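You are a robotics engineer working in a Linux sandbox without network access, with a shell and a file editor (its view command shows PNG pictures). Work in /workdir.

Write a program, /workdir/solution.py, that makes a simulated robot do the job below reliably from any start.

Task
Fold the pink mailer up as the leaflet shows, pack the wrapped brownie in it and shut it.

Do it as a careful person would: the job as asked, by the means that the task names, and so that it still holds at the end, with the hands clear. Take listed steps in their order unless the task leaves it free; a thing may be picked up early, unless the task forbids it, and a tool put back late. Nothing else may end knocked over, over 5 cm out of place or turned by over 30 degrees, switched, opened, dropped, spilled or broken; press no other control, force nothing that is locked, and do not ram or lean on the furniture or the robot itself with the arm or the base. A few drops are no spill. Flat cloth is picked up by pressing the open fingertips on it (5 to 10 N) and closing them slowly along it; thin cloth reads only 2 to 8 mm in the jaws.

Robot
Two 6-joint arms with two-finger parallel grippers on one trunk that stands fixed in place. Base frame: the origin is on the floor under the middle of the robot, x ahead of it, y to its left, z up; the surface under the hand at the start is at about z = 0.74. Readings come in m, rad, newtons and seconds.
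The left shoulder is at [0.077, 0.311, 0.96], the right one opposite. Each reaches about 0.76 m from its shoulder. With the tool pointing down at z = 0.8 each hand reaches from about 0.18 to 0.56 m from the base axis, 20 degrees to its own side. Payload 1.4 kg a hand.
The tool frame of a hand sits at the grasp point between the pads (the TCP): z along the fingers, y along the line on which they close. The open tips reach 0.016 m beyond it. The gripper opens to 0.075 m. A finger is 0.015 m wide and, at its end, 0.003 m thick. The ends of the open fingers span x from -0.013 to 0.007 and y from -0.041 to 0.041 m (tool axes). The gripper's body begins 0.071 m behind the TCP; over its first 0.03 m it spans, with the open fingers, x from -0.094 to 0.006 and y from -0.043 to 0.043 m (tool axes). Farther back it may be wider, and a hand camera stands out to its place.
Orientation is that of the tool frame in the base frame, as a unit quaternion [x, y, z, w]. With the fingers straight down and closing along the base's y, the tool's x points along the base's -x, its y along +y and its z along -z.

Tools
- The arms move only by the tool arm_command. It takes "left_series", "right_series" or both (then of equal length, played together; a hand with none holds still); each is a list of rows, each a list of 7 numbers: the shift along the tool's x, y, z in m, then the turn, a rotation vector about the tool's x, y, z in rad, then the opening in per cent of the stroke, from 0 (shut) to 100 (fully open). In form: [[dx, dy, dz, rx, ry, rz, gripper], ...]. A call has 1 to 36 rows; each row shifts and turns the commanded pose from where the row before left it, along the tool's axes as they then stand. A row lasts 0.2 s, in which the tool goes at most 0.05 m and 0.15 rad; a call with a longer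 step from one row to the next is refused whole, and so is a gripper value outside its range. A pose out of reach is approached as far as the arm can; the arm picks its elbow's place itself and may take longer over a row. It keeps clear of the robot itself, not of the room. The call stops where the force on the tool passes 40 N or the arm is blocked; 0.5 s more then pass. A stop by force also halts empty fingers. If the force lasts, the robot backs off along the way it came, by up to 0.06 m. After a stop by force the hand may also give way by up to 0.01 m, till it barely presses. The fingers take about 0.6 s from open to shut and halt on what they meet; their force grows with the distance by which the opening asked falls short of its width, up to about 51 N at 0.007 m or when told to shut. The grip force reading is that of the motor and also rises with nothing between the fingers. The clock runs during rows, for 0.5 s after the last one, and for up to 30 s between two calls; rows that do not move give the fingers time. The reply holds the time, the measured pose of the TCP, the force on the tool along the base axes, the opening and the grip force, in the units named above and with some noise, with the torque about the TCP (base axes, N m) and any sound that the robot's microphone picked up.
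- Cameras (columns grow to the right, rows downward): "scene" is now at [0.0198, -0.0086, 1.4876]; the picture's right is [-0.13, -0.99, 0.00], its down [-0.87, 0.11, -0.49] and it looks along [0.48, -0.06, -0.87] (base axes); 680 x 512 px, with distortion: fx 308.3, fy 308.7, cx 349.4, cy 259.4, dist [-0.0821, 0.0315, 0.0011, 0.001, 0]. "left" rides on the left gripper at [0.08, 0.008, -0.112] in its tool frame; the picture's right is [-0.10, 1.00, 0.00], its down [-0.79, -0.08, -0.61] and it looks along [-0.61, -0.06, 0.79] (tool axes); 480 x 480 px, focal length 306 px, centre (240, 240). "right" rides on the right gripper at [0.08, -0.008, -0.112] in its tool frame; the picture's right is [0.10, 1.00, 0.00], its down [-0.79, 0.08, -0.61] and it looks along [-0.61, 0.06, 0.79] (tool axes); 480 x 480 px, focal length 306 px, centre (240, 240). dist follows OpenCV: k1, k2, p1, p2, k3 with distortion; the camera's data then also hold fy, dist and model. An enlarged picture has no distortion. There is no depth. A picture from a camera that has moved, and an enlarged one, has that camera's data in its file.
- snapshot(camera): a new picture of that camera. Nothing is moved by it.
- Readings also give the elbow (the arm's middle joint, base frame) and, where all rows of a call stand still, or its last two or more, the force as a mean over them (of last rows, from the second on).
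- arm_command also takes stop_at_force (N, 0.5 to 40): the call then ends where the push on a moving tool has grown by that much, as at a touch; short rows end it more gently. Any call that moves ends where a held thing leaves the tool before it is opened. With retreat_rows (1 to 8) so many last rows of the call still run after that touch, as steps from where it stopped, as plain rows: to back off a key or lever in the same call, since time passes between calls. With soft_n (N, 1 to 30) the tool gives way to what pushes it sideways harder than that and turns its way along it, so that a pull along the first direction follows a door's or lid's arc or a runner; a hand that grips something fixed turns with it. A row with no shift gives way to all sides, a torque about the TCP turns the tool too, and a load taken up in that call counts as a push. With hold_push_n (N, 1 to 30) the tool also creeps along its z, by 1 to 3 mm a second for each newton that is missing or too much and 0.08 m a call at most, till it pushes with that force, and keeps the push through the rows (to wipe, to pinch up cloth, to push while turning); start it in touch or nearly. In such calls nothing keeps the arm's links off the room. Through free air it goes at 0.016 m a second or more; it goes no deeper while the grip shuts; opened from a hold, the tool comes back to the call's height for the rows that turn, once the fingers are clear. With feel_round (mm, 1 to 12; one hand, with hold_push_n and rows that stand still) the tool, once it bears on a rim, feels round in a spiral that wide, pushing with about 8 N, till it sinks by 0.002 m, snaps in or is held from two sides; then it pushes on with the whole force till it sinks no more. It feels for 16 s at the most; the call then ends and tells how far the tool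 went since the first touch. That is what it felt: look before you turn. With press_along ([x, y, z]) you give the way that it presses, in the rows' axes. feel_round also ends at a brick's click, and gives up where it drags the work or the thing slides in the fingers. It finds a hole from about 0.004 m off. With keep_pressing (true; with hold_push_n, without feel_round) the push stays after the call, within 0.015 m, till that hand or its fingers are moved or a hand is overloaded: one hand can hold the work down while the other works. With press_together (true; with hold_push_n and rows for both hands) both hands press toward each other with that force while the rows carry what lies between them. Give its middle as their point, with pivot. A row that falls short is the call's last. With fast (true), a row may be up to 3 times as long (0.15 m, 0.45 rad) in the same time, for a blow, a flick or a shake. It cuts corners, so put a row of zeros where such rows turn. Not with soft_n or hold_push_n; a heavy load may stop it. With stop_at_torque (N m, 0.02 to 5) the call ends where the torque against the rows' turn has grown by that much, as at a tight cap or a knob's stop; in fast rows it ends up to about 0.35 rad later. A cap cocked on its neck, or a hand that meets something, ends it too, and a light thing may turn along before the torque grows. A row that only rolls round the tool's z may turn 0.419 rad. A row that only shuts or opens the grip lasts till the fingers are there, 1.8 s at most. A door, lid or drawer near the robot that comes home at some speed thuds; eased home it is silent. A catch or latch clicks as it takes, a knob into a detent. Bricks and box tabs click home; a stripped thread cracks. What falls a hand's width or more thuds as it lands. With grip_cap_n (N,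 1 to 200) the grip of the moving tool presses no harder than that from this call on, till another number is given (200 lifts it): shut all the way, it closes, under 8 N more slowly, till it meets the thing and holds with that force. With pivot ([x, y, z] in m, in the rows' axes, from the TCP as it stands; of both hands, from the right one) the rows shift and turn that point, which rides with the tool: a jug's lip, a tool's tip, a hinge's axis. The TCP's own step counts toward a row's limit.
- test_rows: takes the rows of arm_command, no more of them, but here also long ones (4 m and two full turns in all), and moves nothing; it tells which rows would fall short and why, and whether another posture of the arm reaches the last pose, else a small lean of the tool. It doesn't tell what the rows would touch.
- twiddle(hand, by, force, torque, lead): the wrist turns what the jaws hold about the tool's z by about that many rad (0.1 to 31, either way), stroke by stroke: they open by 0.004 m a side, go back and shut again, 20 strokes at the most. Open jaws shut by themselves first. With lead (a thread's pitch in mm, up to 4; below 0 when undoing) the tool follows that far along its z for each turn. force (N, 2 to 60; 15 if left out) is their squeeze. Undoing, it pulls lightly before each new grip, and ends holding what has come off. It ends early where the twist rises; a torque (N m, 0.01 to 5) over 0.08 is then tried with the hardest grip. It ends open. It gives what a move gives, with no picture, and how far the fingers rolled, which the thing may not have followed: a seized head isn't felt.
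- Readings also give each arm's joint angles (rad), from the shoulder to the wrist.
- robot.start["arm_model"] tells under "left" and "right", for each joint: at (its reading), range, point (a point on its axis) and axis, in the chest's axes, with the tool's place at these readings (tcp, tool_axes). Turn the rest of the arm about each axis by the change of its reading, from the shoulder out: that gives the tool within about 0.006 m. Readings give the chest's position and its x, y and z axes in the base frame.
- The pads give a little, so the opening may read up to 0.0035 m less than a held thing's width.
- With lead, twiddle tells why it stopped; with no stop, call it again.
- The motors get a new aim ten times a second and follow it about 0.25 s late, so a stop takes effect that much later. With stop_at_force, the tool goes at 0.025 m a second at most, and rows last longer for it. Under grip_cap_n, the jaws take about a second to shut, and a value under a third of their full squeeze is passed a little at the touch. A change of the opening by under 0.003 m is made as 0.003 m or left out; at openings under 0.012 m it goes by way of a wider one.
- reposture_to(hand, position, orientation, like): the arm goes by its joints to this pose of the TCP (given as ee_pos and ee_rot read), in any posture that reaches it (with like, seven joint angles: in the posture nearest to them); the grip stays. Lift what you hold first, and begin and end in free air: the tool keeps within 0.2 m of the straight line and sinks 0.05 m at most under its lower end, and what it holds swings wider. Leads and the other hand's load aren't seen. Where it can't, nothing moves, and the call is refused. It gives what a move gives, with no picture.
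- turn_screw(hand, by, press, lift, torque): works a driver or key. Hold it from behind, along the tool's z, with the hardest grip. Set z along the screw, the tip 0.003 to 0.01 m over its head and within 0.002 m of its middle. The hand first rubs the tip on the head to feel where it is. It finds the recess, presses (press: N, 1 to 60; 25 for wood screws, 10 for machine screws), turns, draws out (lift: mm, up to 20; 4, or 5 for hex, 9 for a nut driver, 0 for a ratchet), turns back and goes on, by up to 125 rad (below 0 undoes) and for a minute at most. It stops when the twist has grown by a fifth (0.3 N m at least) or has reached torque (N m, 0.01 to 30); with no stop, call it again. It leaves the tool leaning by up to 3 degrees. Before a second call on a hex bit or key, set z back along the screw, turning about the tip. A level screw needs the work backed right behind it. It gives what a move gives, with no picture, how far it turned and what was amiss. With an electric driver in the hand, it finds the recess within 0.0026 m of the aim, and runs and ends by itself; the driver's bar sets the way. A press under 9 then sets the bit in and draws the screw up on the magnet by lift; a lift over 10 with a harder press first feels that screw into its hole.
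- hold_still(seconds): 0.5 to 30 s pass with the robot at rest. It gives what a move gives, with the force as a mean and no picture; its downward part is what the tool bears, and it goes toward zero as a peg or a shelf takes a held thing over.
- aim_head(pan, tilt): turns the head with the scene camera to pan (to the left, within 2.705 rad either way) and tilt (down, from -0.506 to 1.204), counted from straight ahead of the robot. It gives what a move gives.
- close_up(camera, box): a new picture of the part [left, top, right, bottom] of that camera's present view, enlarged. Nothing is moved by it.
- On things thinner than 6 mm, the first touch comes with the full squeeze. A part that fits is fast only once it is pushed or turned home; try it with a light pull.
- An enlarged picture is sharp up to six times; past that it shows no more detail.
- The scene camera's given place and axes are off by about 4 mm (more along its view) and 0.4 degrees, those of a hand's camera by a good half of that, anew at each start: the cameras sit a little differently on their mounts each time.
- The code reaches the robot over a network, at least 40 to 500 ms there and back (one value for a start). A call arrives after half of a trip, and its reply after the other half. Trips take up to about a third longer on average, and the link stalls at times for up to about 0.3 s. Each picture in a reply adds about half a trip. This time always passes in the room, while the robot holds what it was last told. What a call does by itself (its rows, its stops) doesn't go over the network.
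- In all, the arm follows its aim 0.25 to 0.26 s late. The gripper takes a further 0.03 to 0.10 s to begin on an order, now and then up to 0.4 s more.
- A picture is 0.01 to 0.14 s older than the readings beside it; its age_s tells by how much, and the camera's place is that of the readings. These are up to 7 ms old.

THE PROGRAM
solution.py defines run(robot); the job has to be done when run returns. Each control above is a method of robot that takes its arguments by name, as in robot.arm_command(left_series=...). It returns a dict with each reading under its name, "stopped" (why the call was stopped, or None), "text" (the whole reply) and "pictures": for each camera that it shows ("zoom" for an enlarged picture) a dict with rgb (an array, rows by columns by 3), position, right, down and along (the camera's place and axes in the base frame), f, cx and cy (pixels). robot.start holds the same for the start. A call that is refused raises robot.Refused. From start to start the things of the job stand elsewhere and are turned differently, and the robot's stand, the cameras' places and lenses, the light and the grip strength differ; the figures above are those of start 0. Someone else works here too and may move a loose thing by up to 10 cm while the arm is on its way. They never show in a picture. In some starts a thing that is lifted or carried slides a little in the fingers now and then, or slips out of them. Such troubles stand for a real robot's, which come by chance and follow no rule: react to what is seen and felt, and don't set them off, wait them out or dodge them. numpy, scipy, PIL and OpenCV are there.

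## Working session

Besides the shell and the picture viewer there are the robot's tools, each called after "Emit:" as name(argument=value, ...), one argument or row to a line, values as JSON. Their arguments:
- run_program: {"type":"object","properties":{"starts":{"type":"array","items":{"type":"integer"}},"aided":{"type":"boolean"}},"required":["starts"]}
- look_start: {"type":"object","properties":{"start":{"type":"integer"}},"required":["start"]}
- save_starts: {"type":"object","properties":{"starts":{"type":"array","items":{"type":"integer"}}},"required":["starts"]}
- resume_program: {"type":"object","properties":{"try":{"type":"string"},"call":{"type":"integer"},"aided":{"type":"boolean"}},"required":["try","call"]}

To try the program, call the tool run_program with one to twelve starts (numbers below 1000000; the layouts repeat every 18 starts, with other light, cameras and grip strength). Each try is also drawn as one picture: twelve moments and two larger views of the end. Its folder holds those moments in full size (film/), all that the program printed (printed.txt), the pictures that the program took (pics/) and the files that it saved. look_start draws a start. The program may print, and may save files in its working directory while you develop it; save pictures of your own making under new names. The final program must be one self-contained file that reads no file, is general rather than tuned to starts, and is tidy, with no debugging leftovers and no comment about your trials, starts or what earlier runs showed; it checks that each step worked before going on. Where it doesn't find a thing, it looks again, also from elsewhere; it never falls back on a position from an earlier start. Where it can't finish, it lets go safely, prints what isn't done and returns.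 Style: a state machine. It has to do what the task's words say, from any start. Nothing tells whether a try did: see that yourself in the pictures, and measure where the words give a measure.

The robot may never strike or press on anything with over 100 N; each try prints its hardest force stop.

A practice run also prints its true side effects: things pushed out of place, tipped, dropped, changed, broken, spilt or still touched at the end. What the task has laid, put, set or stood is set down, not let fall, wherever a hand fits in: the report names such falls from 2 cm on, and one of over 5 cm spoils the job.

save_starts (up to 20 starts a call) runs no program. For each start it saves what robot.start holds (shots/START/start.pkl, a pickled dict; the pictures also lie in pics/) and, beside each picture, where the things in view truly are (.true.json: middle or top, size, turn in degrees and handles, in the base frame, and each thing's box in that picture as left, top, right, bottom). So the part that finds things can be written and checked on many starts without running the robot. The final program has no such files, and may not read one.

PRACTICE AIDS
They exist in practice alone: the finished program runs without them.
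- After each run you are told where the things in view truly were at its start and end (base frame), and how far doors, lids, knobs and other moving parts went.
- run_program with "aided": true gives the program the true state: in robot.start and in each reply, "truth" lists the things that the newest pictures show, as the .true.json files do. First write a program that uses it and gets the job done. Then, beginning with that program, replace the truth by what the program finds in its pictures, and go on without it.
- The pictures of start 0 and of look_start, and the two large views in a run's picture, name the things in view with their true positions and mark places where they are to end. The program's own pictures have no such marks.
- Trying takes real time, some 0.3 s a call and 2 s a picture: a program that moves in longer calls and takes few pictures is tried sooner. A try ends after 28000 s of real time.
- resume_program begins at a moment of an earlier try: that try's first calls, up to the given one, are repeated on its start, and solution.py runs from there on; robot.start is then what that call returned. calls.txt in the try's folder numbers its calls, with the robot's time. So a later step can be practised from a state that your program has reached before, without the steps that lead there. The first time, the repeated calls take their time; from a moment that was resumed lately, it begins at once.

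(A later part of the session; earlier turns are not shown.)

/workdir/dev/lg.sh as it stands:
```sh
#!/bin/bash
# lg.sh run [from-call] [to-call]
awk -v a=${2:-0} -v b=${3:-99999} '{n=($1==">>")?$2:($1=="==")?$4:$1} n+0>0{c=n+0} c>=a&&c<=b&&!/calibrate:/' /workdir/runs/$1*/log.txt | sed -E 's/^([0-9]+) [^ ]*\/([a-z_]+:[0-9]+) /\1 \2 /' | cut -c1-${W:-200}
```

View /workdir/view/a.png

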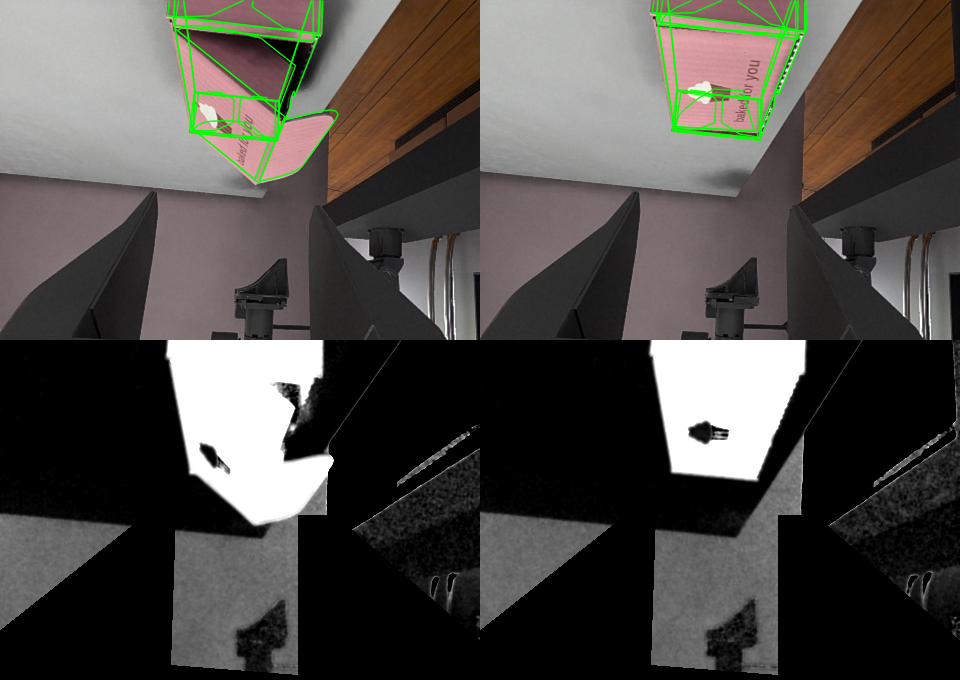

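Emit:
run_program(
  starts=[25,27,28,29],
  aided=true,
)

```text
start 25: the program ran to its end; ended at 966 s after 374 calls; force stops 0; side effects: none; picture: runs/097_start25/film.png
truly, at the start (base frame, m): pink mailer middle [0.411, 0.009, 0.741], turned -97.0 degrees; wrapped brownie middle [0.539, -0.218, 0.754], turned -10.0 degrees; pink mailer inside top [0.414, 0.008, 0.743], turned -97.0 degrees; pink mailer left front ear middle [0.341, 0.128, 0.741], turned to -0.0 degrees (shut 90.0, open 0.0); pink mailer front wall middle [0.326, 0.02, 0.741], turned to 0.0 degrees (shut 90.0, open 0.0); pink mailer left outer wall middle [0.425, 0.125, 0.741], turned to -0.0 degrees (shut 90.0, open 0.0); pink mailer left wall top middle [0.43, 0.157, 0.741], turned to 0.0 degrees (shut 90.0, open 0.0); pink mailer left inner wall middle [0.434, 0.189, 0.741], turned to 0.0 degrees (shut 90.0, open 0.0); pink mailer right front ear middle [0.313, -0.089, 0.741], turned to -0.0 degrees (shut 90.0, open 0.0); pink mailer left back ear middle [0.508, 0.107, 0.741], turned to 0.0 degrees (shut 90.0, open 0.0); pink mailer back wall middle [0.495, -0.002, 0.741], turned to -0.0 degrees (shut 90.0, open 0.0); pink mailer right outer wall middle [0.396, -0.108, 0.741], turned to -0.0 degrees (shut 90.0, open 0.0); pink mailer right wall top middle [0.391, -0.14, 0.741], turned to 0.0 degrees (shut 90.0, open 0.0); pink mailer right back ear middle [0.48, -0.111, 0.741], turned to 0.0 degrees (shut 90.0, open 0.0); pink mailer right inner wall middle [0.387, -0.171, 0.741], turned to 0.0 degrees (shut 90.0, open 0.0); pink mailer left lid wing middle [0.592, 0.085, 0.741], turned to 0.0 degrees (shut 90.0, open 0.0)
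truly, at the end (base frame, m): pink mailer middle [0.398, -0.009, 0.741], turned -87.0 degrees; wrapped brownie middle [0.411, -0.011, 0.757], turned -91.0 degrees; pink mailer inside top [0.402, -0.009, 0.743], turned -87.0 degrees; pink mailer right wall top middle [0.403, -0.095, 0.8], turned to 86.6 degrees (shut 90.0, open 0.0); pink mailer right front ear middle [0.371, -0.096, 0.769], turned to 89.5 degrees (shut 90.0, open 0.0); pink mailer left wall top middle [0.393, 0.076, 0.8], turned to 85.9 degrees (shut 90.0, open 0.0); pink mailer right outer wall middle [0.403, -0.098, 0.771], turned to 89.5 degrees (shut 90.0, open 0.0); pink mailer left front ear middle [0.361, 0.074, 0.769], turned to 89.5 degrees (shut 90.0, open 0.0); pink mailer right inner wall middle [0.402, -0.091, 0.771], turned to 92.7 degrees (shut 90.0, open 0.0); pink mailer left outer wall middle [0.393, 0.079, 0.771], turned to 89.5 degrees (shut 90.0, open 0.0); pink mailer right lid wing middle [0.402, -0.081, 0.776], turned to 103.1 degrees (shut 90.0, open 0.0); pink mailer left inner wall middle [0.393, 0.072, 0.771], turned to 93.4 degrees (shut 90.0, open 0.0); pink mailer left lid wing middle [0.394, 0.063, 0.776], turned to 103.2 degrees (shut 90.0, open 0.0); pink mailer right back ear middle [0.434, -0.093, 0.769], turned to 89.5 degrees (shut 90.0, open 0.0); pink mailer left back ear middle [0.424, 0.077, 0.769], turned to 89.5 degrees (shut 90.0, open 0.0); pink mailer front wall middle [0.341, -0.013, 0.77], turned to 89.3 degrees (shut 90.0, open 0.0)
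truly, parts that move: pink mailer left front ear turns from 90 (shut) to 0 (open) degrees: -0 at the start, -0 to 172 on the way, 89.5 at the end; pink mailer front wall turns from 90 (shut) to 0 (open) degrees: 0 at the start, 0 to 90 on the way, 89.3 at the end; pink mailer left outer wall turns from 90 (shut) to 0 (open) degrees: -0 at the start, -0.1 to 90.5 on the way, 89.5 at the end; pink mailer left wall top turns from 90 (shut) to 0 (open) degrees: 0 at the start, 0 to 99.4 on the way, 85.9 at the end; pink mailer left inner wall turns from 90 (shut) to 0 (open) degrees: 0 at the start, -0.1 to 108.5 on the way, 93.4 at the end; pink mailer right front ear turns from 90 (shut) to 0 (open) degrees: -0 at the start, -0 to 172 on the way, 89.5 at the end; pink mailer left back ear turns from 90 (shut) to 0 (open) degrees: 0 at the start, -44 to 167 on the way, 89.5 at the end; pink mailer back wall turns from 90 (shut) to 0 (open) degrees: -0 at the start, -0.1 to 153.2 on the way, 91 at the end
The brownie is packed and the mailer is shut.
find_thin@0 clear_bro@8 clear_bro@22 square_up@40 lift_wing@91 lift_lid@103 raise_bac@115 bend_fron@128 raise_fro@164 fold_left@176 fold_righ@198 set_back@211 fold_righ@223 flatten_w@250 fold_left@257 pack@291 fold_wing@312 shut_lid@334 check_shu@367 374

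start 27: the program ran to its end; ended at 1152 s after 436 calls; force stops 0; side effects: none; picture: runs/097_start27/film.png
truly, at the start (base frame, m): pink mailer middle [0.4, 0.116, 0.741], turned -62.0 degrees; wrapped brownie middle [0.362, -0.11, 0.754], turned -123.0 degrees; pink mailer inside top [0.404, 0.118, 0.743], turned -62.0 degrees; pink mailer left outer wall middle [0.345, 0.22, 0.741], turned to -0.0 degrees (shut 90.0, open 0.0); pink mailer left wall top middle [0.33, 0.249, 0.741], turned to 0.0 degrees (shut 90.0, open 0.0); pink mailer left front ear middle [0.274, 0.174, 0.741], turned to -0.0 degrees (shut 90.0, open 0.0); pink mailer right front ear middle [0.377, -0.02, 0.741], turned to -0.0 degrees (shut 90.0, open 0.0); pink mailer left inner wall middle [0.315, 0.277, 0.741], turned to 0.0 degrees (shut 90.0, open 0.0); pink mailer left back ear middle [0.423, 0.253, 0.741], turned to 0.0 degrees (shut 90.0, open 0.0); pink mailer front wall middle [0.325, 0.077, 0.741], turned to 0.0 degrees (shut 90.0, open 0.0); pink mailer back wall middle [0.476, 0.156, 0.741], turned to -0.0 degrees (shut 90.0, open 0.0); pink mailer right wall top middle [0.47, -0.016, 0.741], turned to 0.0 degrees (shut 90.0, open 0.0); pink mailer right outer wall middle [0.455, 0.012, 0.741], turned to -0.0 degrees (shut 90.0, open 0.0); pink mailer right inner wall middle [0.484, -0.045, 0.741], turned to 0.0 degrees (shut 90.0, open 0.0); pink mailer left lid wing middle [0.505, 0.283, 0.741], turned to 0.0 degrees (shut 90.0, open 0.0); pink mailer lid middle [0.55, 0.195, 0.741], turned to -0.0 degrees (shut 90.0, open 0.0)
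truly, at the end (base frame, m): pink mailer middle [0.4, -0.004, 0.741], turned -88.0 degrees; wrapped brownie middle [0.428, -0.004, 0.757], turned -88.0 degrees; pink mailer inside top [0.404, -0.004, 0.743], turned -88.0 degrees; pink mailer right wall top middle [0.402, -0.09, 0.8], turned to 83.7 degrees (shut 90.0, open 0.0); pink mailer left wall top middle [0.397, 0.081, 0.8], turned to 84.8 degrees (shut 90.0, open 0.0); pink mailer right front ear middle [0.37, -0.091, 0.77], turned to 89.5 degrees (shut 90.0, open 0.0); pink mailer left front ear middle [0.365, 0.08, 0.77], turned to 89.5 degrees (shut 90.0, open 0.0); pink mailer right outer wall middle [0.402, -0.093, 0.771], turned to 89.5 degrees (shut 90.0, open 0.0); pink mailer left outer wall middle [0.397, 0.084, 0.771], turned to 89.5 degrees (shut 90.0, open 0.0); pink mailer right inner wall middle [0.402, -0.086, 0.772], turned to 95.6 degrees (shut 90.0, open 0.0); pink mailer left inner wall middle [0.397, 0.077, 0.772], turned to 94.5 degrees (shut 90.0, open 0.0); pink mailer right lid wing middle [0.402, -0.077, 0.776], turned to 103.1 degrees (shut 90.0, open 0.0); pink mailer left lid wing middle [0.398, 0.068, 0.776], turned to 103.3 degrees (shut 90.0, open 0.0); pink mailer left back ear middle [0.428, 0.081, 0.769], turned to 89.5 degrees (shut 90.0, open 0.0); pink mailer right back ear middle [0.433, -0.089, 0.769], turned to 89.5 degrees (shut 90.0, open 0.0); pink mailer front wall middle [0.343, -0.006, 0.77], turned to 89.2 degrees (shut 90.0, open 0.0)
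truly, parts that move: pink mailer left outer wall turns from 90 (shut) to 0 (open) degrees: -0 at the start, -0.2 to 90.5 on the way, 89.5 at the end; pink mailer left wall top turns from 90 (shut) to 0 (open) degrees: 0 at the start, 0 to 99.3 on the way, 84.8 at the end; pink mailer left front ear turns from 90 (shut) to 0 (open) degrees: -0 at the start, -0 to 172 on the way, 89.5 at the end; pink mailer right front ear turns from 90 (shut) to 0 (open) degrees: -0 at the start, -0 to 172 on the way, 89.5 at the end; pink mailer left inner wall turns from 90 (shut) to 0 (open) degrees: 0 at the start, -0.1 to 100.6 on the way, 94.5 at the end; pink mailer left back ear turns from 90 (shut) to 0 (open) degrees: 0 at the start, -44.7 to 164.4 on the way, 89.5 at the end; pink mailer front wall turns from 90 (shut) to 0 (open) degrees: 0 at the start, 0 to 90.2 on the way, 89.2 at the end; pink mailer back wall turns from 90 (shut) to 0 (open) degrees: -0 at the start, -0.1 to 153.4 on the way, 90.9 at the end
shut_lid: the tuck did not fold
The brownie is packed and the mailer is shut.
find_thin@0 clear_bro@8 clear_bro@20 square_up@41 lift_wing@87 lift_lid@101 raise_bac@113 bend_fron@126 raise_fro@169 fold_left@180 fold_righ@201 set_back@213 fold_righ@223 flatten_w@250 fold_left@262 pack@291 fold_wing@317 shut_lid@341 recover@366 fold_wing@380 shut_lid@397 check_shu@429 436

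start 28: the program ran to its end; ended at 1043 s after 404 calls; force stops 0; side effects: none; picture: runs/097_start28/film.png
truly, at the start (base frame, m): pink mailer middle [0.364, 0.242, 0.741], turned -61.0 degrees; wrapped brownie middle [0.493, -0.058, 0.754], turned 177.0 degrees; pink mailer inside top [0.367, 0.243, 0.743], turned -61.0 degrees; pink mailer left outer wall middle [0.306, 0.344, 0.741], turned to -0.0 degrees (shut 90.0, open 0.0); pink mailer left wall top middle [0.29, 0.372, 0.741], turned to 0.0 degrees (shut 90.0, open 0.0); pink mailer left back ear middle [0.383, 0.378, 0.741], turned to 0.0 degrees (shut 90.0, open 0.0); pink mailer left front ear middle [0.237, 0.296, 0.741], turned to -0.0 degrees (shut 90.0, open 0.0); pink mailer back wall middle [0.439, 0.284, 0.741], turned to -0.0 degrees (shut 90.0, open 0.0); pink mailer front wall middle [0.29, 0.2, 0.741], turned to 0.0 degrees (shut 90.0, open 0.0); pink mailer left inner wall middle [0.275, 0.4, 0.741], turned to 0.0 degrees (shut 90.0, open 0.0); pink mailer left lid wing middle [0.464, 0.411, 0.741], turned to 0.0 degrees (shut 90.0, open 0.0); pink mailer lid middle [0.512, 0.325, 0.741], turned to -0.0 degrees (shut 90.0, open 0.0); pink mailer right outer wall middle [0.422, 0.139, 0.741], turned to -0.0 degrees (shut 90.0, open 0.0); pink mailer right back ear middle [0.491, 0.187, 0.741], turned to 0.0 degrees (shut 90.0, open 0.0); pink mailer right front ear middle [0.345, 0.105, 0.741], turned to -0.0 degrees (shut 90.0, open 0.0); pink mailer right wall top middle [0.438, 0.111, 0.741], turned to 0.0 degrees (shut 90.0, open 0.0)
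truly, at the end (base frame, m): pink mailer middle [0.398, -0.014, 0.741], turned -86.0 degrees; wrapped brownie middle [0.412, -0.017, 0.757], turned 89.0 degrees; pink mailer inside top [0.402, -0.014, 0.743], turned -86.0 degrees; pink mailer right wall top middle [0.403, -0.099, 0.8], turned to 85.6 degrees (shut 90.0, open 0.0); pink mailer right front ear middle [0.372, -0.101, 0.769], turned to 89.5 degrees (shut 90.0, open 0.0); pink mailer right outer wall middle [0.404, -0.102, 0.771], turned to 89.5 degrees (shut 90.0, open 0.0); pink mailer left wall top middle [0.392, 0.071, 0.8], turned to 84.4 degrees (shut 90.0, open 0.0); pink mailer right inner wall middle [0.403, -0.095, 0.772], turned to 93.6 degrees (shut 90.0, open 0.0); pink mailer left front ear middle [0.36, 0.069, 0.769], turned to 89.5 degrees (shut 90.0, open 0.0); pink mailer right lid wing middle [0.403, -0.086, 0.776], turned to 103.0 degrees (shut 90.0, open 0.0); pink mailer left outer wall middle [0.392, 0.074, 0.771], turned to 89.5 degrees (shut 90.0, open 0.0); pink mailer left inner wall middle [0.392, 0.067, 0.772], turned to 94.8 degrees (shut 90.0, open 0.0); pink mailer right back ear middle [0.434, -0.097, 0.769], turned to 89.5 degrees (shut 90.0, open 0.0); pink mailer left lid wing middle [0.393, 0.058, 0.776], turned to 103.0 degrees (shut 90.0, open 0.0); pink mailer left back ear middle [0.423, 0.073, 0.769], turned to 89.5 degrees (shut 90.0, open 0.0); pink mailer front wall middle [0.341, -0.018, 0.77], turned to 89.3 degrees (shut 90.0, open 0.0)
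truly, parts that move: pink mailer left outer wall turns from 90 (shut) to 0 (open) degrees: -0 at the start, -0.1 to 90.5 on the way, 89.5 at the end; pink mailer left wall top turns from 90 (shut) to 0 (open) degrees: 0 at the start, 0 to 98.9 on the way, 84.4 at the end; pink mailer left back ear turns from 90 (shut) to 0 (open) degrees: 0 at the start, -46.1 to 168.8 on the way, 89.5 at the end; pink mailer left front ear turns from 90 (shut) to 0 (open) degrees: -0 at the start, -0 to 172 on the way, 89.5 at the end; pink mailer back wall turns from 90 (shut) to 0 (open) degrees: -0 at the start, -0.1 to 154 on the way, 90.9 at the end; pink mailer front wall turns from 90 (shut) to 0 (open) degrees: 0 at the start, 0 to 89.6 on the way, 89.3 at the end; pink mailer left inner wall turns from 90 (shut) to 0 (open) degrees: 0 at the start, 0 to 108.5 on the way, 94.8 at the end; pink mailer left lid wing turns from 90 (shut) to 0 (open) degrees: 0 at the start, -13.2 to 172 on the way, 103 at the end
pack: the brownie slipped
The brownie is packed and the mailer is shut.
find_thin@0 clear_bro@8 clear_bro@20 square_up@41 lift_wing@97 lift_lid@111 raise_bac@125 bend_fron@138 raise_fro@167 fold_left@178 fold_righ@199 set_back@211 fold_righ@223 flatten_w@251 fold_left@258 pack@292 recover@306 pack@318 fold_wing@341 shut_lid@363 check_shu@396 404

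start 29: the program ran to its end; ended at 1038 s after 395 calls; force stops 0; side effects: none; picture: runs/097_start29/film.png
truly, at the start (base frame, m): pink mailer middle [0.365, 0.229, 0.741], turned -114.0 degrees; wrapped brownie middle [0.378, -0.164, 0.754], turned 58.0 degrees; pink mailer inside top [0.369, 0.227, 0.743], turned -114.0 degrees; pink mailer front wall middle [0.287, 0.263, 0.741], turned to 0.0 degrees (shut 90.0, open 0.0); pink mailer right inner wall middle [0.292, 0.062, 0.741], turned to 0.0 degrees (shut 90.0, open 0.0); pink mailer left front ear middle [0.332, 0.363, 0.741], turned to -0.0 degrees (shut 90.0, open 0.0); pink mailer right wall top middle [0.304, 0.092, 0.741], turned to 0.0 degrees (shut 90.0, open 0.0); pink mailer left outer wall middle [0.412, 0.336, 0.741], turned to -0.0 degrees (shut 90.0, open 0.0); pink mailer left wall top middle [0.425, 0.366, 0.741], turned to 0.0 degrees (shut 90.0, open 0.0); pink mailer right outer wall middle [0.318, 0.121, 0.741], turned to -0.0 degrees (shut 90.0, open 0.0); pink mailer right front ear middle [0.244, 0.162, 0.741], turned to -0.0 degrees (shut 90.0, open 0.0); pink mailer left inner wall middle [0.438, 0.395, 0.741], turned to 0.0 degrees (shut 90.0, open 0.0); pink mailer right back ear middle [0.398, 0.094, 0.741], turned to 0.0 degrees (shut 90.0, open 0.0); pink mailer back wall middle [0.443, 0.194, 0.741], turned to -0.0 degrees (shut 90.0, open 0.0); pink mailer left back ear middle [0.486, 0.295, 0.741], turned to 0.0 degrees (shut 90.0, open 0.0); pink mailer right lid wing middle [0.481, 0.07, 0.741], turned to 0.0 degrees (shut 90.0, open 0.0)
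truly, at the end (base frame, m): pink mailer middle [0.404, -0.012, 0.741], turned -87.0 degrees; wrapped brownie middle [0.418, -0.014, 0.757], turned 88.0 degrees; pink mailer inside top [0.408, -0.012, 0.743], turned -87.0 degrees; pink mailer left wall top middle [0.399, 0.073, 0.8], turned to 81.9 degrees (shut 90.0, open 0.0); pink mailer right wall top middle [0.409, -0.098, 0.8], turned to 84.5 degrees (shut 90.0, open 0.0); pink mailer right front ear middle [0.377, -0.099, 0.769], turned to 89.5 degrees (shut 90.0, open 0.0); pink mailer left front ear middle [0.367, 0.071, 0.769], turned to 89.5 degrees (shut 90.0, open 0.0); pink mailer left outer wall middle [0.399, 0.076, 0.771], turned to 89.6 degrees (shut 90.0, open 0.0); pink mailer right outer wall middle [0.409, -0.101, 0.771], turned to 89.5 degrees (shut 90.0, open 0.0); pink mailer left inner wall middle [0.399, 0.069, 0.772], turned to 97.3 degrees (shut 90.0, open 0.0); pink mailer right inner wall middle [0.408, -0.094, 0.772], turned to 94.8 degrees (shut 90.0, open 0.0); pink mailer left lid wing middle [0.4, 0.06, 0.776], turned to 103.3 degrees (shut 90.0, open 0.0); pink mailer right lid wing middle [0.408, -0.084, 0.776], turned to 103.2 degrees (shut 90.0, open 0.0); pink mailer left back ear middle [0.43, 0.074, 0.769], turned to 89.5 degrees (shut 90.0, open 0.0); pink mailer right back ear middle [0.44, -0.096, 0.769], turned to 89.5 degrees (shut 90.0, open 0.0); pink mailer front wall middle [0.347, -0.016, 0.77], turned to 89.4 degrees (shut 90.0, open 0.0)
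truly, parts that move: pink mailer front wall turns from 90 (shut) to 0 (open) degrees: 0 at the start, 0 to 90.1 on the way, 89.4 at the end; pink mailer right inner wall turns from 90 (shut) to 0 (open) degrees: 0 at the start, 0 to 108.6 on the way, 94.8 at the end; pink mailer left front ear turns from 90 (shut) to 0 (open) degrees: -0 at the start, -0 to 172 on the way, 89.5 at the end; pink mailer right wall top turns from 90 (shut) to 0 (open) degrees: 0 at the start, 0 to 99.2 on the way, 84.5 at the end; pink mailer left outer wall turns from 90 (shut) to 0 (open) degrees: -0 at the start, -0.2 to 90.5 on the way, 89.6 at the end; pink mailer left wall top turns from 90 (shut) to 0 (open) degrees: 0 at the start, 0 to 99.3 on the way, 81.9 at the end; pink mailer right outer wall turns from 90 (shut) to 0 (open) degrees: -0 at the start, -0.1 to 90.5 on the way, 89.5 at the end; pink mailer right front ear turns from 90 (shut) to 0 (open) degrees: -0 at the start, -0 to 172 on the way, 89.5 at the end
The brownie is packed and the mailer is shut.
find_thin@0 clear_bro@8 clear_bro@22 square_up@43 lift_wing@94 lift_lid@117 raise_bac@132 bend_fron@145 raise_fro@181 fold_left@192 fold_righ@213 set_back@225 fold_righ@237 flatten_w@264 fold_left@271 pack@305 fold_wing@329 shut_lid@351 check_shu@388 395
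```

```bash
cd /workdir; W=190 dev/lg.sh 097_start27 317 400
```

```text
317 BROWNIE True [384.8   4.5  75. ] ([0.382, 0.003, 0.757], -104.0, 0)
== fold_wings call 317 t 851.0
318 fold_wings:1657 L(-169,1,140) m(1,1,0) g39 
319 pinch:1030 L(-126,56,156) m(-2,-0,-2) g39 
321 pinch:1031 L(-49,57,116) m(1,0,1) g39 
322 pinch:1032 L(-49,57,116) m(1,0,1) g2:54 
323 fold_wings:1663 R(175,3,137) m(5,3,-3) g7 
324 SEE fold_wings:1664/measure:830 [ 372.4    6.9 -101.1] err[ 4.4  1.9 -0.1] met0.64 wr0.06 
325 squeeze_wing:1325 R(149,72,125) m(4,0,-5) g7 
326 squeeze_wing:1326 R(115,74,117) m(1,2,2) g4 
327 squeeze_wing:1328 R(80,43,114) m(1,-1,-1) g50 F2.1/7 RW=93
328 squeeze_wing:1329 R(49,48,109) m(3,-4,-6) g13 F0.0/9 RW=163
329 squeeze_wing:1330 R(48,50,109) m(3,-3,-6) g6:54 F0.0/8 RW=172
330 fold_wings:1666 L(-49,56,115) m(1,0,-0) g8 box(368,8,742,-103,0) brownie(383,4,757,-107,0) LW=-1
331 fold_wings:1667 L(-140,60,135) m(-0,3,-0) g8 
332 squeeze_wing:1325 L(-147,74,129) m(-2,2,-1) g8 
333 squeeze_wing:1326 L(-116,74,116) m(-1,2,1) g6 LW=3
334 squeeze_wing:1328 L(-80,46,116) m(-2,1,1) g50 F2.1/5 box(363,11,742,-103,0) brownie(378,8,757,-106,0) LW=94
335 squeeze_wing:1329 L(-49,52,113) m(-3,-0,-2) g12 F0.0/7 box(366,11,742,-104,0) brownie(382,8,757,-107,0) LW=166
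336 squeeze_wing:1330 L(-48,52,113) m(-3,-0,-2) g6:54 F0.0/11 LW=172
337 release_wing:1335 R(46,51,109) m(0,-2,-6) g12 F0.0/5 box(368,5,742,-100,0) brownie(383,3,757,-103,0) RW=165
338 release_wing:1336 R(147,29,134) m(-3,4,4) g66 RW=104
339 SEE fold_wings:1674/measure:830 [373.4   5.4 -98.8] err[4.4 1.4 0.2] met0.62 wr0.06 RW103/104
340 slide_back:1117 L(-48,59,114) m(3,-3,1) g6:54 F0.0/8 box(381,-5,741,-90,0) brownie(396,-4,757,-93,0) 
341 SEE 76/slide_back:1119/measure:830 [385.2  -2.9 -89.7] err[4.2 2.1 0.3] met0.64 wr0.07 
== shut_lid call 341 t 908.8
342 shut_lid:1683 R(100,94,200) m(-5,3,1) g30 
343 shut_lid:1684 R(-15,89,208) m(-0,-2,-1) g30 
344 bear_on:1285 R(-13,71,212) m(2,8,1) g32 F4.0/19 L(-48,63,115) m(1,5,2) g6:54 F2.7/5 box(393,-4,742,-89,0) brownie(409,-3,758,-92,0) lid=1 tuck=15
345 bear_on:1294 R(-12,69,211) m(3,7,0) g32 F4.8/16 
346 bear_on:1294 R(-12,68,211) m(3,6,-0) g32 F5.6/18 
347 bear_on:1294 R(-12,66,210) m(3,3,-1) g32 F6.4/17 tuck=18
348 bear_on:1294 R(-12,60,207) m(3,-2,-4) g32 F7.2/17 tuck=27
349 bear_on:1285 R(-14,38,191) m(1,-11,-8) g35 F6.9/13 L(-48,62,114) m(0,4,1) g6:55 F2.0/6 brownie(407,-3,757,-93,0) tuck=63
350 bear_on:1285 R(-15,36,177) m(1,-9,-8) g38 F5.4/6 L(-48,62,114) m(1,4,1) g6:54 F0.9/7 tuck=82
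351 bear_on:1285 R(-15,37,175) m(1,-4,6) g41 F4.0/11 L(-48,61,114) m(0,3,1) g6:54 
352 bear_on:1294 R(-15,38,175) m(1,-4,6) g41 F5.1/12 tuck=84
353 bear_on:1294 R(-15,38,175) m(1,-3,6) g41 F6.2/13 
354 bear_on:1294 R(-15,39,174) m(1,-2,5) g41 F7.2/15 
355 bear_on:1294 R(-15,39,174) m(1,-2,5) g41 F8.1/14 
356 bear_on:1294 R(-15,40,174) m(1,-2,5) g41 F9.0/16 
357 bear_on:1294 R(-15,40,174) m(1,-1,5) g41 F9.8/16 
358 bear_on:1294 R(-15,40,173) m(1,-1,4) g41 F10.6/18 
359 bear_on:1294 R(-15,41,173) m(2,-0,4) g41 F11.4/18 
360 bear_on:1294 R(-15,41,173) m(1,-0,4) g41 F12.2/18 
361 bear_on:1294 R(-15,42,173) m(1,0,4) g41 F13.0/17 
362 bear_on:1294 R(-15,42,172) m(2,0,4) g41 F13.8/19 tuck=86
363 bear_on:1294 R(-15,42,172) m(2,1,3) g41 F14.6/19 brownie(408,-2,757,-91,1) 
364 bear_on:1294 R(-15,43,172) m(2,1,3) g41 F15.4/22 
365 bear_on:1294 R(-14,43,172) m(2,2,3) g41 F16.0/21 
366 bear_on:1285 R(-17,58,170) m(-1,16,12) g37 F16.0/22 L(-52,72,113) m(-3,15,-0) g6:54 box(396,-1,751,-87,10) brownie(414,1,764,-90,10) lid=10 tuck=90
!! SETBACK 366
== recover call 366 t 951.2
367 let_go:973 L(-53,78,112) m(-2,5,-1) g6:54 box(397,-1,756,-86,15) brownie(416,1,767,-89,15) lid=15
368 let_go:974 L(-56,82,110) m(-4,10,-3) g22:4 box(398,-3,758,-83,17) brownie(430,1,764,-83,17) lid=9 tuck=104 LW=152
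369 let_go:976 L(-128,77,133) m(2,4,1) g25 box(390,-16,770,-73,31) brownie(421,-6,769,-73,31) lid=12 tuck=116 LW=109
370 park:986 L(-330,-110,192) m(3,3,2) g25 
371 let_go:973 R(-30,88,161) m(-5,-3,8) g38 box(387,-17,765,-73,25) brownie(418,-8,767,-73,25) lid=3 LW=104
372 let_go:974 R(-31,95,162) m(-6,4,8) g56 box(387,-16,767,-73,27) brownie(418,-7,767,-73,27) lid=6
373 let_go:976 R(28,90,214) m(-1,3,2) g56 box(380,-19,741,-73,0) brownie(408,-11,757,-73,0) lid=2 tuck=69
374 park:986 R(326,-114,191) m(-1,3,1) g56 
375 SEE 4/measure_lid:1009/measure:830 [382.9 -17.1 -73.1] err[ 2.9  1.9 -0.1] met0.59 wr0.05 lid11/2 tuck1/69
376 SEE 4/measure_lid:1009/measure:830 [389.   -7.4 -91. ] err[  9.   11.6 -18. ] met0.12 wr0.22 front82/90 lid-0/2 tuck50/69
377 SEE 4/measure_lid:1009/measure:830 [381.4  -3.8 -88.7] err[  1.4  15.2 -15.7] met0.11 wr0.19 lid9/2 tuck102/69
378 measure_lid:1010 R(146,1,216) m(1,1,1) g73 
380 park:986 R(267,-196,192) m(0,3,2) g73 
380 LID 1.8486860144233253 69.1370476338576
== fold_wings call 380 t 1002.6
381 fold_wings:1657 L(-172,0,141) m(-2,0,1) g37 
382 pinch:1030 R(95,-55,103) m(2,1,-0) g30 
383 pinch:1031 R(40,-56,38) m(0,1,2) g30 
384 pinch:1032 R(40,-56,38) m(0,1,2) g3:54 box(382,-18,741,-73,0) 
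385 fold_wings:1660 R(42,-55,37) m(2,1,1) g3:54 F6.0/11 
386 squeeze_wing:1325 L(-145,70,129) m(-0,-2,-1) g8 
387 squeeze_wing:1326 L(-115,72,115) m(-0,-0,0) g4 
388 squeeze_wing:1328 L(-75,44,119) m(3,-1,4) g51 F2.1/7 
389 squeeze_wing:1329 L(-47,51,112) m(-2,-2,-3) g9 F0.0/9 LW=169
390 squeeze_wing:1330 L(-47,53,112) m(-2,0,-3) g6:39 F0.0/7 lid=-0 LW=172
391 let_go:973 R(41,-55,38) m(-1,-1,0) g3:54 
392 let_go:974 R(42,-54,38) m(0,0,1) g30 box(382,-20,742,-71,0) brownie(409,-11,757,-71,0) 
393 let_go:976 R(97,-53,110) m(1,3,2) g30 
394 fold_wings:1671 R(174,7,138) m(4,7,-2) g30 
395 SEE fold_wings:1674/measure:830 [384.2 -18.8 -70.8] err[2.2 2.2 0.2] met0.79 wr0.03 RW104/103
396 slide_back:1117 L(-40,80,112) m(2,3,-0) g6:38 F0.0/8 box(393,-5,741,-88,0) brownie(421,-5,757,-88,0) 
397 SEE 76/slide_back:1119/measure:830 [394.   -3.1 -88.6] err[2.  1.9 0.4] met0.65 wr0.03 
== shut_lid call 397 t 1046.8
398 shut_lid:1683 R(102,96,202) m(-3,5,2) g30 box(391,-5,742,-88,0) 
399 shut_lid:1684 R(-15,89,209) m(0,-2,-1) g30 
400 bear_on:1285 R(-16,43,203) m(-1,-19,-9) g33 F4.0/16 L(-49,55,112) m(-0,5,-1) g6:38 F2.7/6 box(393,-4,742,-88,0) 
```

```bash
cd /workdir && W=190 dev/lg.sh 097_start28 290 342
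```

```text
290 let_go:976 R(83,-45,88) m(-1,3,3) g24 
291 fold_left_side:1615 R(202,-23,135) m(2,7,5) g24 
292 SEE old_left_side:1616/measure:830 [388.9  -3.6 -90.1] err[ 1.9  3.4 -0.1] met0.73 wr0.00 RO90/90 RI100/94
== pack call 292 t 777.5
293 park:986 R(323,-112,191) m(-4,7,1) g24 
295 BROWNIE True [ 512. -228.   87.] ([0.512, -0.233, 0.754], 87.0, 0)
297 take_brownie:1257 R(238,121,51) m(1,-1,-1) g75 
298 take_brownie:1257 R(237,125,51) m(-0,3,-1) g75 
299 take_brownie:1257 R(237,122,51) m(0,-1,-1) g75 
300 take_brownie:1257 R(237,122,53) m(-0,-1,0) g75 
HOVER 0.7384548783302307 [ 4. -2.  0.]
302 take_brownie:1260 R(229,124,11) m(1,1,-0) g75 
303 take_brownie:1261 R(228,125,10) m(-0,2,-1) g52:7 brownie(510,-232,754,87,0) 
   >> 304 ['stopped in row 10 (right hand): the held thing left the tool; the commanded pose is now the measured one']
305 pack:1638 R(216,-13,33) m(1,-3,-2) g36 brownie(468,-233,754,87,0) 
306 SEE pack:1639/measure:830 [389.3  -3.6 -90.1] err[ 2.3  3.4 -0.1] met0.71 wr0.00 RI100/94
!! SETBACK 306
== recover call 306 t 807.4
307 let_go:973 L(-200,-5,132) m(-0,0,-0) g24 
308 let_go:974 L(-200,-5,132) m(-0,1,-0) g42 
309 let_go:976 L(-238,-22,202) m(0,4,3) g42 
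310 park:986 L(-333,-120,190) m(0,0,-0) g42 
311 let_go:973 R(215,-9,36) m(1,-1,1) g36 
312 let_go:974 R(216,-7,37) m(1,2,2) g54 
313 let_go:976 R(229,-33,111) m(-1,2,2) g54 
314 park:986 R(323,-115,188) m(-3,4,-2) g54 
315 SEE recover:1757/measure:830 [390.1  -3.5 -90.1] err[ 3.1  3.5 -0.1] met0.54 wr0.01 RI100/94 LO90/90 LT5/84 LI-0/95
316 SEE recover:1757/measure:830 [389.7  -3.6 -90.1] err[ 2.7  3.4 -0.1] met0.77 wr0.00 RI100/94 LO90/90 LT113/84 LI7/95
317 SEE recover:1757/measure:830 [389.8  -3.6 -90.1] err[ 2.8  3.4 -0.1] met0.76 wr0.00 RI100/94 LO90/90 LT85/84 LI49/95
318 SEE recover:1757/measure:830 [389.6  -3.6 -90.1] err[ 2.6  3.4 -0.1] met0.73 wr0.00 RI100/94 LO90/90 LT80/84 LI97/95
== pack call 318 t 827.5
319 park:986 R(327,-118,191) m(0,1,1) g54 
321 BROWNIE True [ 468. -228.   87.] ([0.468, -0.233, 0.754], 87.0, 0)
323 take_brownie:1257 R(240,77,51) m(3,-1,-1) g75 
324 take_brownie:1257 R(238,77,52) m(1,-1,-0) g75 
325 take_brownie:1257 R(237,78,53) m(0,-0,1) g75 
326 take_brownie:1257 R(237,77,53) m(0,-0,1) g75 
HOVER 0.7471262812614441 [ 4. -2.  0.]
328 take_brownie:1260 R(228,78,10) m(-1,-1,-1) g75 
329 take_brownie:1261 R(227,78,10) m(-1,0,-1) g52:5 brownie(464,-232,754,87,0) 
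330 pack:1638 R(216,-15,33) m(1,-5,-2) g52:5 brownie(371,-222,777,87,16) 
331 SEE pack:1639/measure:830 [390.   -3.6 -90.1] err[ 3.   3.4 -0.1] met0.73 wr0.00 RI100/94 LT113/84 LI7/95
332 pack:1641 R(2,-9,94) m(-2,-1,2) g52:5 brownie(377,-8,837,87,17) 
333 pack:1643 R(5,11,25) m(1,-2,-1) g52:5 brownie(398,-11,770,86,17) 
334 pack:1643 R(4,12,26) m(0,-1,-0) g52:5 
335 pack:1643 R(4,12,26) m(0,-1,-0) g52:6 
336 pack:1644 R(5,11,21) m(1,-3,-1) g52:5 brownie(398,-12,765,86,17) 
337 pack:1645 R(3,15,22) m(-1,1,0) g59 brownie(401,-12,757,86,0) 
338 pack:1646 R(173,-25,122) m(3,5,2) g59 
339 pack:1647 R(172,-28,122) m(2,2,2) g59 
340 SEE pack:1648/measure:830 [390.1  -3.5 -90.1] err[ 3.1  3.5 -0.1] met0.77 wr0.05 RI100/94 LT113/84 LI7/95
341 BROWNIE True [404.1  -8.5  85.5] ([0.402, -0.011, 0.757], 86.0, 0)
== fold_wings call 341 t 882.5
342 fold_wings:1657 L(-174,2,137) m(-4,2,-3) g39 
```

```bash
cd /workdir && for r in 097_start25 097_start27 097_start28 097_start29 094_start13 094_start14 094_start16 090_start8; do echo "--- $r"; W=175 dev/lg.sh $r | awk '/== shut_lid/{f=1} /release_wing/{f=0} /SETBACK/{f=0} f' | grep -v "bear_on:1294" | cut -c1-175; done
```

```text
--- 097_start25
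== shut_lid call 334 t 866.0
335 shut_lid:1683 R(102,92,201) m(-3,1,2) g30 
336 shut_lid:1684 R(-14,89,208) m(1,-2,-1) g30 box(391,-6,742,-88,0) brownie(404,-8,757,-91,0) 
337 bear_on:1285 R(-13,66,212) m(3,4,1) g33 F4.0/13 L(-48,58,113) m(-0,7,-2) g6:56 F2.7/8 box(395,-8,742,-88,0) brownie(409,-9,757,-91,0) tuck=13
339 bear_on:1285 R(-12,49,201) m(3,-0,2) g35 F5.0/16 L(-47,58,113) m(0,6,-2) g6:57 F2.0/7 tuck=41
340 bear_on:1285 R(-13,40,179) m(3,-5,-5) g38 F5.1/7 L(-46,58,113) m(1,6,-2) g6:57 F0.9/9 tuck=76
341 bear_on:1285 R(-13,40,166) m(3,-1,-3) g41 F4.3/7 L(-45,56,113) m(2,5,-2) g6:57 tuck=96
342 bear_on:1285 R(-15,42,157) m(1,1,-1) g39 F3.8/7 L(-46,57,113) m(1,5,-2) g6:57 tuck=110
--- 097_start27
== shut_lid call 341 t 908.8
342 shut_lid:1683 R(100,94,200) m(-5,3,1) g30 
343 shut_lid:1684 R(-15,89,208) m(-0,-2,-1) g30 
344 bear_on:1285 R(-13,71,212) m(2,8,1) g32 F4.0/19 L(-48,63,115) m(1,5,2) g6:54 F2.7/5 box(393,-4,742,-89,0) brownie(409,-3,758,-92,0) lid=1 tuck=15
349 bear_on:1285 R(-14,38,191) m(1,-11,-8) g35 F6.9/13 L(-48,62,114) m(0,4,1) g6:55 F2.0/6 brownie(407,-3,757,-93,0) tuck=63
350 bear_on:1285 R(-15,36,177) m(1,-9,-8) g38 F5.4/6 L(-48,62,114) m(1,4,1) g6:54 F0.9/7 tuck=82
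351 bear_on:1285 R(-15,37,175) m(1,-4,6) g41 F4.0/11 L(-48,61,114) m(0,3,1) g6:54 
366 bear_on:1285 R(-17,58,170) m(-1,16,12) g37 F16.0/22 L(-52,72,113) m(-3,15,-0) g6:54 box(396,-1,751,-87,10) brownie(414,1,764,-90,10) lid=10 tuck=90
== shut_lid call 397 t 1046.8
398 shut_lid:1683 R(102,96,202) m(-3,5,2) g30 box(391,-5,742,-88,0) 
399 shut_lid:1684 R(-15,89,209) m(0,-2,-1) g30 
400 bear_on:1285 R(-16,43,203) m(-1,-19,-9) g33 F4.0/16 L(-49,55,112) m(-0,5,-1) g6:38 F2.7/6 box(393,-4,742,-88,0) 
401 bear_on:1285 R(-13,38,191) m(2,-11,-9) g36 F1.9/15 L(-49,55,112) m(-0,5,-0) g6:38 F2.0/7 brownie(422,-3,757,-88,0) 
402 bear_on:1285 R(-16,43,186) m(-0,-1,1) g39 F0.5/5 L(-49,55,112) m(-0,5,-0) g6:38 F0.9/4 tuck=71
403 bear_on:1285 R(-17,42,173) m(-0,0,4) g42 F0.6/6 L(-48,55,112) m(0,4,-0) g6:38 tuck=89
405 bear_on:1285 R(-18,41,162) m(-2,0,3) g39 F1.7/6 L(-48,56,112) m(0,5,-0) g6:38 tuck=106
--- 097_start28
== shut_lid call 363 t 939.2
364 shut_lid:1683 R(101,97,203) m(-4,6,3) g30 
365 shut_lid:1684 R(-14,90,211) m(1,-1,2) g30 
366 bear_on:1285 R(-16,82,235) m(-1,19,24) g33 F4.0/16 L(-47,56,113) m(1,4,-2) g5:58 F2.7/10 box(392,-14,741,-88,0) brownie(407,-18,757,88,0) tuck=25
368 bear_on:1285 R(-11,39,198) m(5,-10,-2) g36 F6.0/16 L(-46,55,113) m(2,3,-2) g6:58 F2.0/9 tuck=51
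369 bear_on:1285 R(-12,35,177) m(4,-9,-7) g38 F5.0/7 L(-46,55,113) m(3,3,-2) g6:59 F0.9/10 tuck=81
370 bear_on:1285 R(-13,37,167) m(3,-5,-2) g42 F3.5/8 L(-45,54,113) m(3,2,-2) g5:59 tuck=97
371 bear_on:1285 R(-18,40,160) m(-1,-1,1) g39 F3.2/6 L(-48,54,113) m(0,2,-2) g5:59 box(391,-12,741,-87,0) brownie(406,-16,757,88,0) tuck=109
--- 097_start29
== shut_lid call 351 t 929.8
352 shut_lid:1683 R(101,95,200) m(-4,3,1) g30 
353 shut_lid:1684 R(-16,91,210) m(-1,-0,0) g30 
354 bear_on:1285 R(-11,67,205) m(4,5,-6) g32 F4.0/9 L(-45,60,115) m(1,7,0) g6:24 F2.7/11 box(407,-14,742,-90,1) brownie(422,-16,758,85,1) lid=3 tuck=11
355 bear_on:1285 R(-11,64,202) m(4,15,3) g35 F4.1/17 L(-44,59,113) m(2,7,-2) g7:25 F2.0/5 tuck=14
361 bear_on:1285 R(-10,37,165) m(6,-8,-19) g38 F8.9/7 L(-43,57,113) m(3,4,-2) g7:25 F0.9/5 box(405,-15,741,-91,0) tuck=94
362 bear_on:1285 R(-11,38,156) m(5,-3,-13) g41 F6.2/8 L(-42,57,113) m(4,5,-2) g6:23 brownie(418,-17,757,85,0) tuck=107
363 bear_on:1285 R(-14,40,151) m(2,-1,-7) g38 F4.2/10 L(-44,56,113) m(2,3,-2) g6:23 box(403,-13,741,-89,0) brownie(417,-15,757,87,0) tuck=116
--- 094_start13
== shut_lid call 378 t 998.1
   >> 379 ['stops so far: 1, the hardest at 46 N']
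379 shut_lid:1654 R(102,94,201) m(-3,3,2) g30 
   >> 380 ['stops so far: 1, the hardest at 46 N']
380 shut_lid:1655 R(-14,89,209) m(1,-2,-1) g30 
   >> 381 ['stops so far: 1, the hardest at 46 N']
381 bear_on:1256 R(-12,66,212) m(3,4,1) g33 F4.0/18 L(-46,59,113) m(1,8,-2) g6:30 F2.7/8 box(399,-11,742,-90,0) brownie(413,-12,758,87,0) lid=2 tuck=13
   >> 382 ['stops so far: 1, the hardest at 46 N']
382 bear_on:1265 R(-12,65,211) m(3,3,0) g33 F4.8/15 
   >> 383 ['stops so far: 1, the hardest at 46 N']
383 bear_on:1265 R(-12,64,211) m(3,2,-0) g33 F5.6/17 
   >> 384 ['stops so far: 1, the hardest at 46 N']
384 bear_on:1256 R(-12,47,197) m(3,-3,-2) g35 F5.7/15 L(-46,58,112) m(2,7,-3) g6:31 F2.0/7 back=90 tuck=47
   >> 385 ['stops so far: 1, the hardest at 46 N']
385 bear_on:1256 R(-13,40,178) m(3,-5,-6) g38 F5.4/6 L(-45,58,112) m(3,6,-3) g6:31 F0.9/5 tuck=77
   >> 386 ['stops so far: 1, the hardest at 46 N']
386 bear_on:1256 R(-13,41,167) m(3,-1,-2) g41 F4.4/8 L(-44,57,112) m(3,6,-3) g6:30 tuck=95
   >> 387 ['stops so far: 1, the hardest at 46 N']
387 bear_on:1256 R(-15,43,157) m(2,1,-1) g38 F4.1/7 L(-46,56,114) m(2,5,-1) g6:30 box(397,-10,741,-89,0) brownie(411,-11,757,88,0) tuck=110
   >> 388 ['stops so far: 1, the hardest at 46 N']
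--- 094_start14
== shut_lid call 343 t 1012.3
344 shut_lid:1654 R(102,95,199) m(-3,4,-0) g29 
345 shut_lid:1655 R(-15,90,208) m(-0,-1,-1) g29 
346 bear_on:1256 R(-12,65,210) m(4,3,-1) g32 F4.0/16 L(-46,60,114) m(-1,7,-1) g5:58 F2.7/10 box(394,-1,742,-87,0) brownie(405,-1,757,89,0) tuck=12
347 bear_on:1256 R(-12,61,208) m(4,11,9) g35 F4.2/17 L(-45,59,113) m(0,6,-2) g5:58 F2.0/7 tuck=18
348 bear_on:1265 R(-12,57,206) m(4,8,7) g35 F5.5/10 tuck=22
349 bear_on:1265 R(-12,56,205) m(4,6,6) g35 F6.5/10 tuck=24
350 bear_on:1265 R(-11,49,200) m(4,-1,1) g35 F7.3/9 tuck=37
351 bear_on:1256 R(-12,37,172) m(4,-8,-12) g37 F7.3/8 L(-44,58,113) m(1,5,-2) g6:58 F0.9/5 tuck=84
352 bear_on:1256 R(-12,38,161) m(4,-3,-8) g41 F5.5/7 L(-44,58,113) m(2,5,-2) g6:58 tuck=102
353 bear_on:1256 R(-14,41,153) m(3,-0,-6) g38 F4.2/7 L(-46,56,112) m(-0,4,-3) g5:57 tuck=116
--- 094_start16
== shut_lid call 345 t 934.5
346 shut_lid:1654 R(101,96,201) m(-4,4,2) g30 
347 shut_lid:1655 R(-16,92,208) m(-1,1,-1) g30 
348 bear_on:1256 R(-13,66,212) m(2,3,1) g33 F4.0/18 L(-44,58,112) m(0,4,-3) g6:58 F2.7/10 box(394,-4,741,-88,0) brownie(410,-4,757,-93,0) lid=1 tuck=13
349 bear_on:1265 R(-13,64,212) m(2,2,0) g32 F4.8/18 
350 bear_on:1256 R(-13,48,201) m(2,-2,2) g35 F4.9/15 L(-44,58,112) m(1,3,-3) g6:57 F2.0/7 tuck=42
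351 bear_on:1256 R(-14,37,175) m(2,-7,-10) g39 F5.0/6 L(-43,57,112) m(2,3,-3) g6:57 F0.9/9 tuck=84
352 bear_on:1256 R(-14,38,168) m(2,-3,-1) g42 F3.5/8 L(-42,56,112) m(2,2,-3) g6:57 tuck=93
353 bear_on:1256 R(-15,41,157) m(1,-1,-1) g38 F3.4/7 L(-42,57,112) m(3,2,-3) g6:56 tuck=111
--- 090_start8
== shut_lid call 340 t 850.5
341 shut_lid:1633 R(100,96,203) m(-5,5,3) g30 brownie(423,-3,757,87,0) 
342 shut_lid:1634 R(-14,91,210) m(1,-0,1) g30 
343 bear_on:1244 R(-11,68,209) m(4,6,-2) g32 F4.0/19 L(-45,58,113) m(-1,5,-2) g6:55 F2.7/9 box(412,-7,742,-90,0) brownie(428,-6,758,87,0) lid=1 tuck=13
344 bear_on:1253 R(-11,67,208) m(5,5,-3) g32 F4.8/12 
345 bear_on:1253 R(-11,66,208) m(4,4,-3) g32 F5.6/17 
346 bear_on:1244 R(-9,52,199) m(6,2,-1) g35 F5.8/15 L(-43,57,111) m(1,4,-4) g6:55 F2.0/10 brownie(427,-8,757,86,0) back=90 tuck=41
347 bear_on:1244 R(-10,42,176) m(6,-2,-8) g37 F5.9/8 L(-42,56,112) m(2,4,-3) g6:55 F0.9/9 tuck=81
348 bear_on:1244 R(-10,43,165) m(6,2,-3) g40 F4.9/8 L(-42,56,111) m(2,3,-4) g6:55 tuck=99
349 bear_on:1244 R(-12,42,155) m(4,1,-4) g37 F4.4/9 L(-41,56,113) m(2,3,-2) g6:55 tuck=116
```

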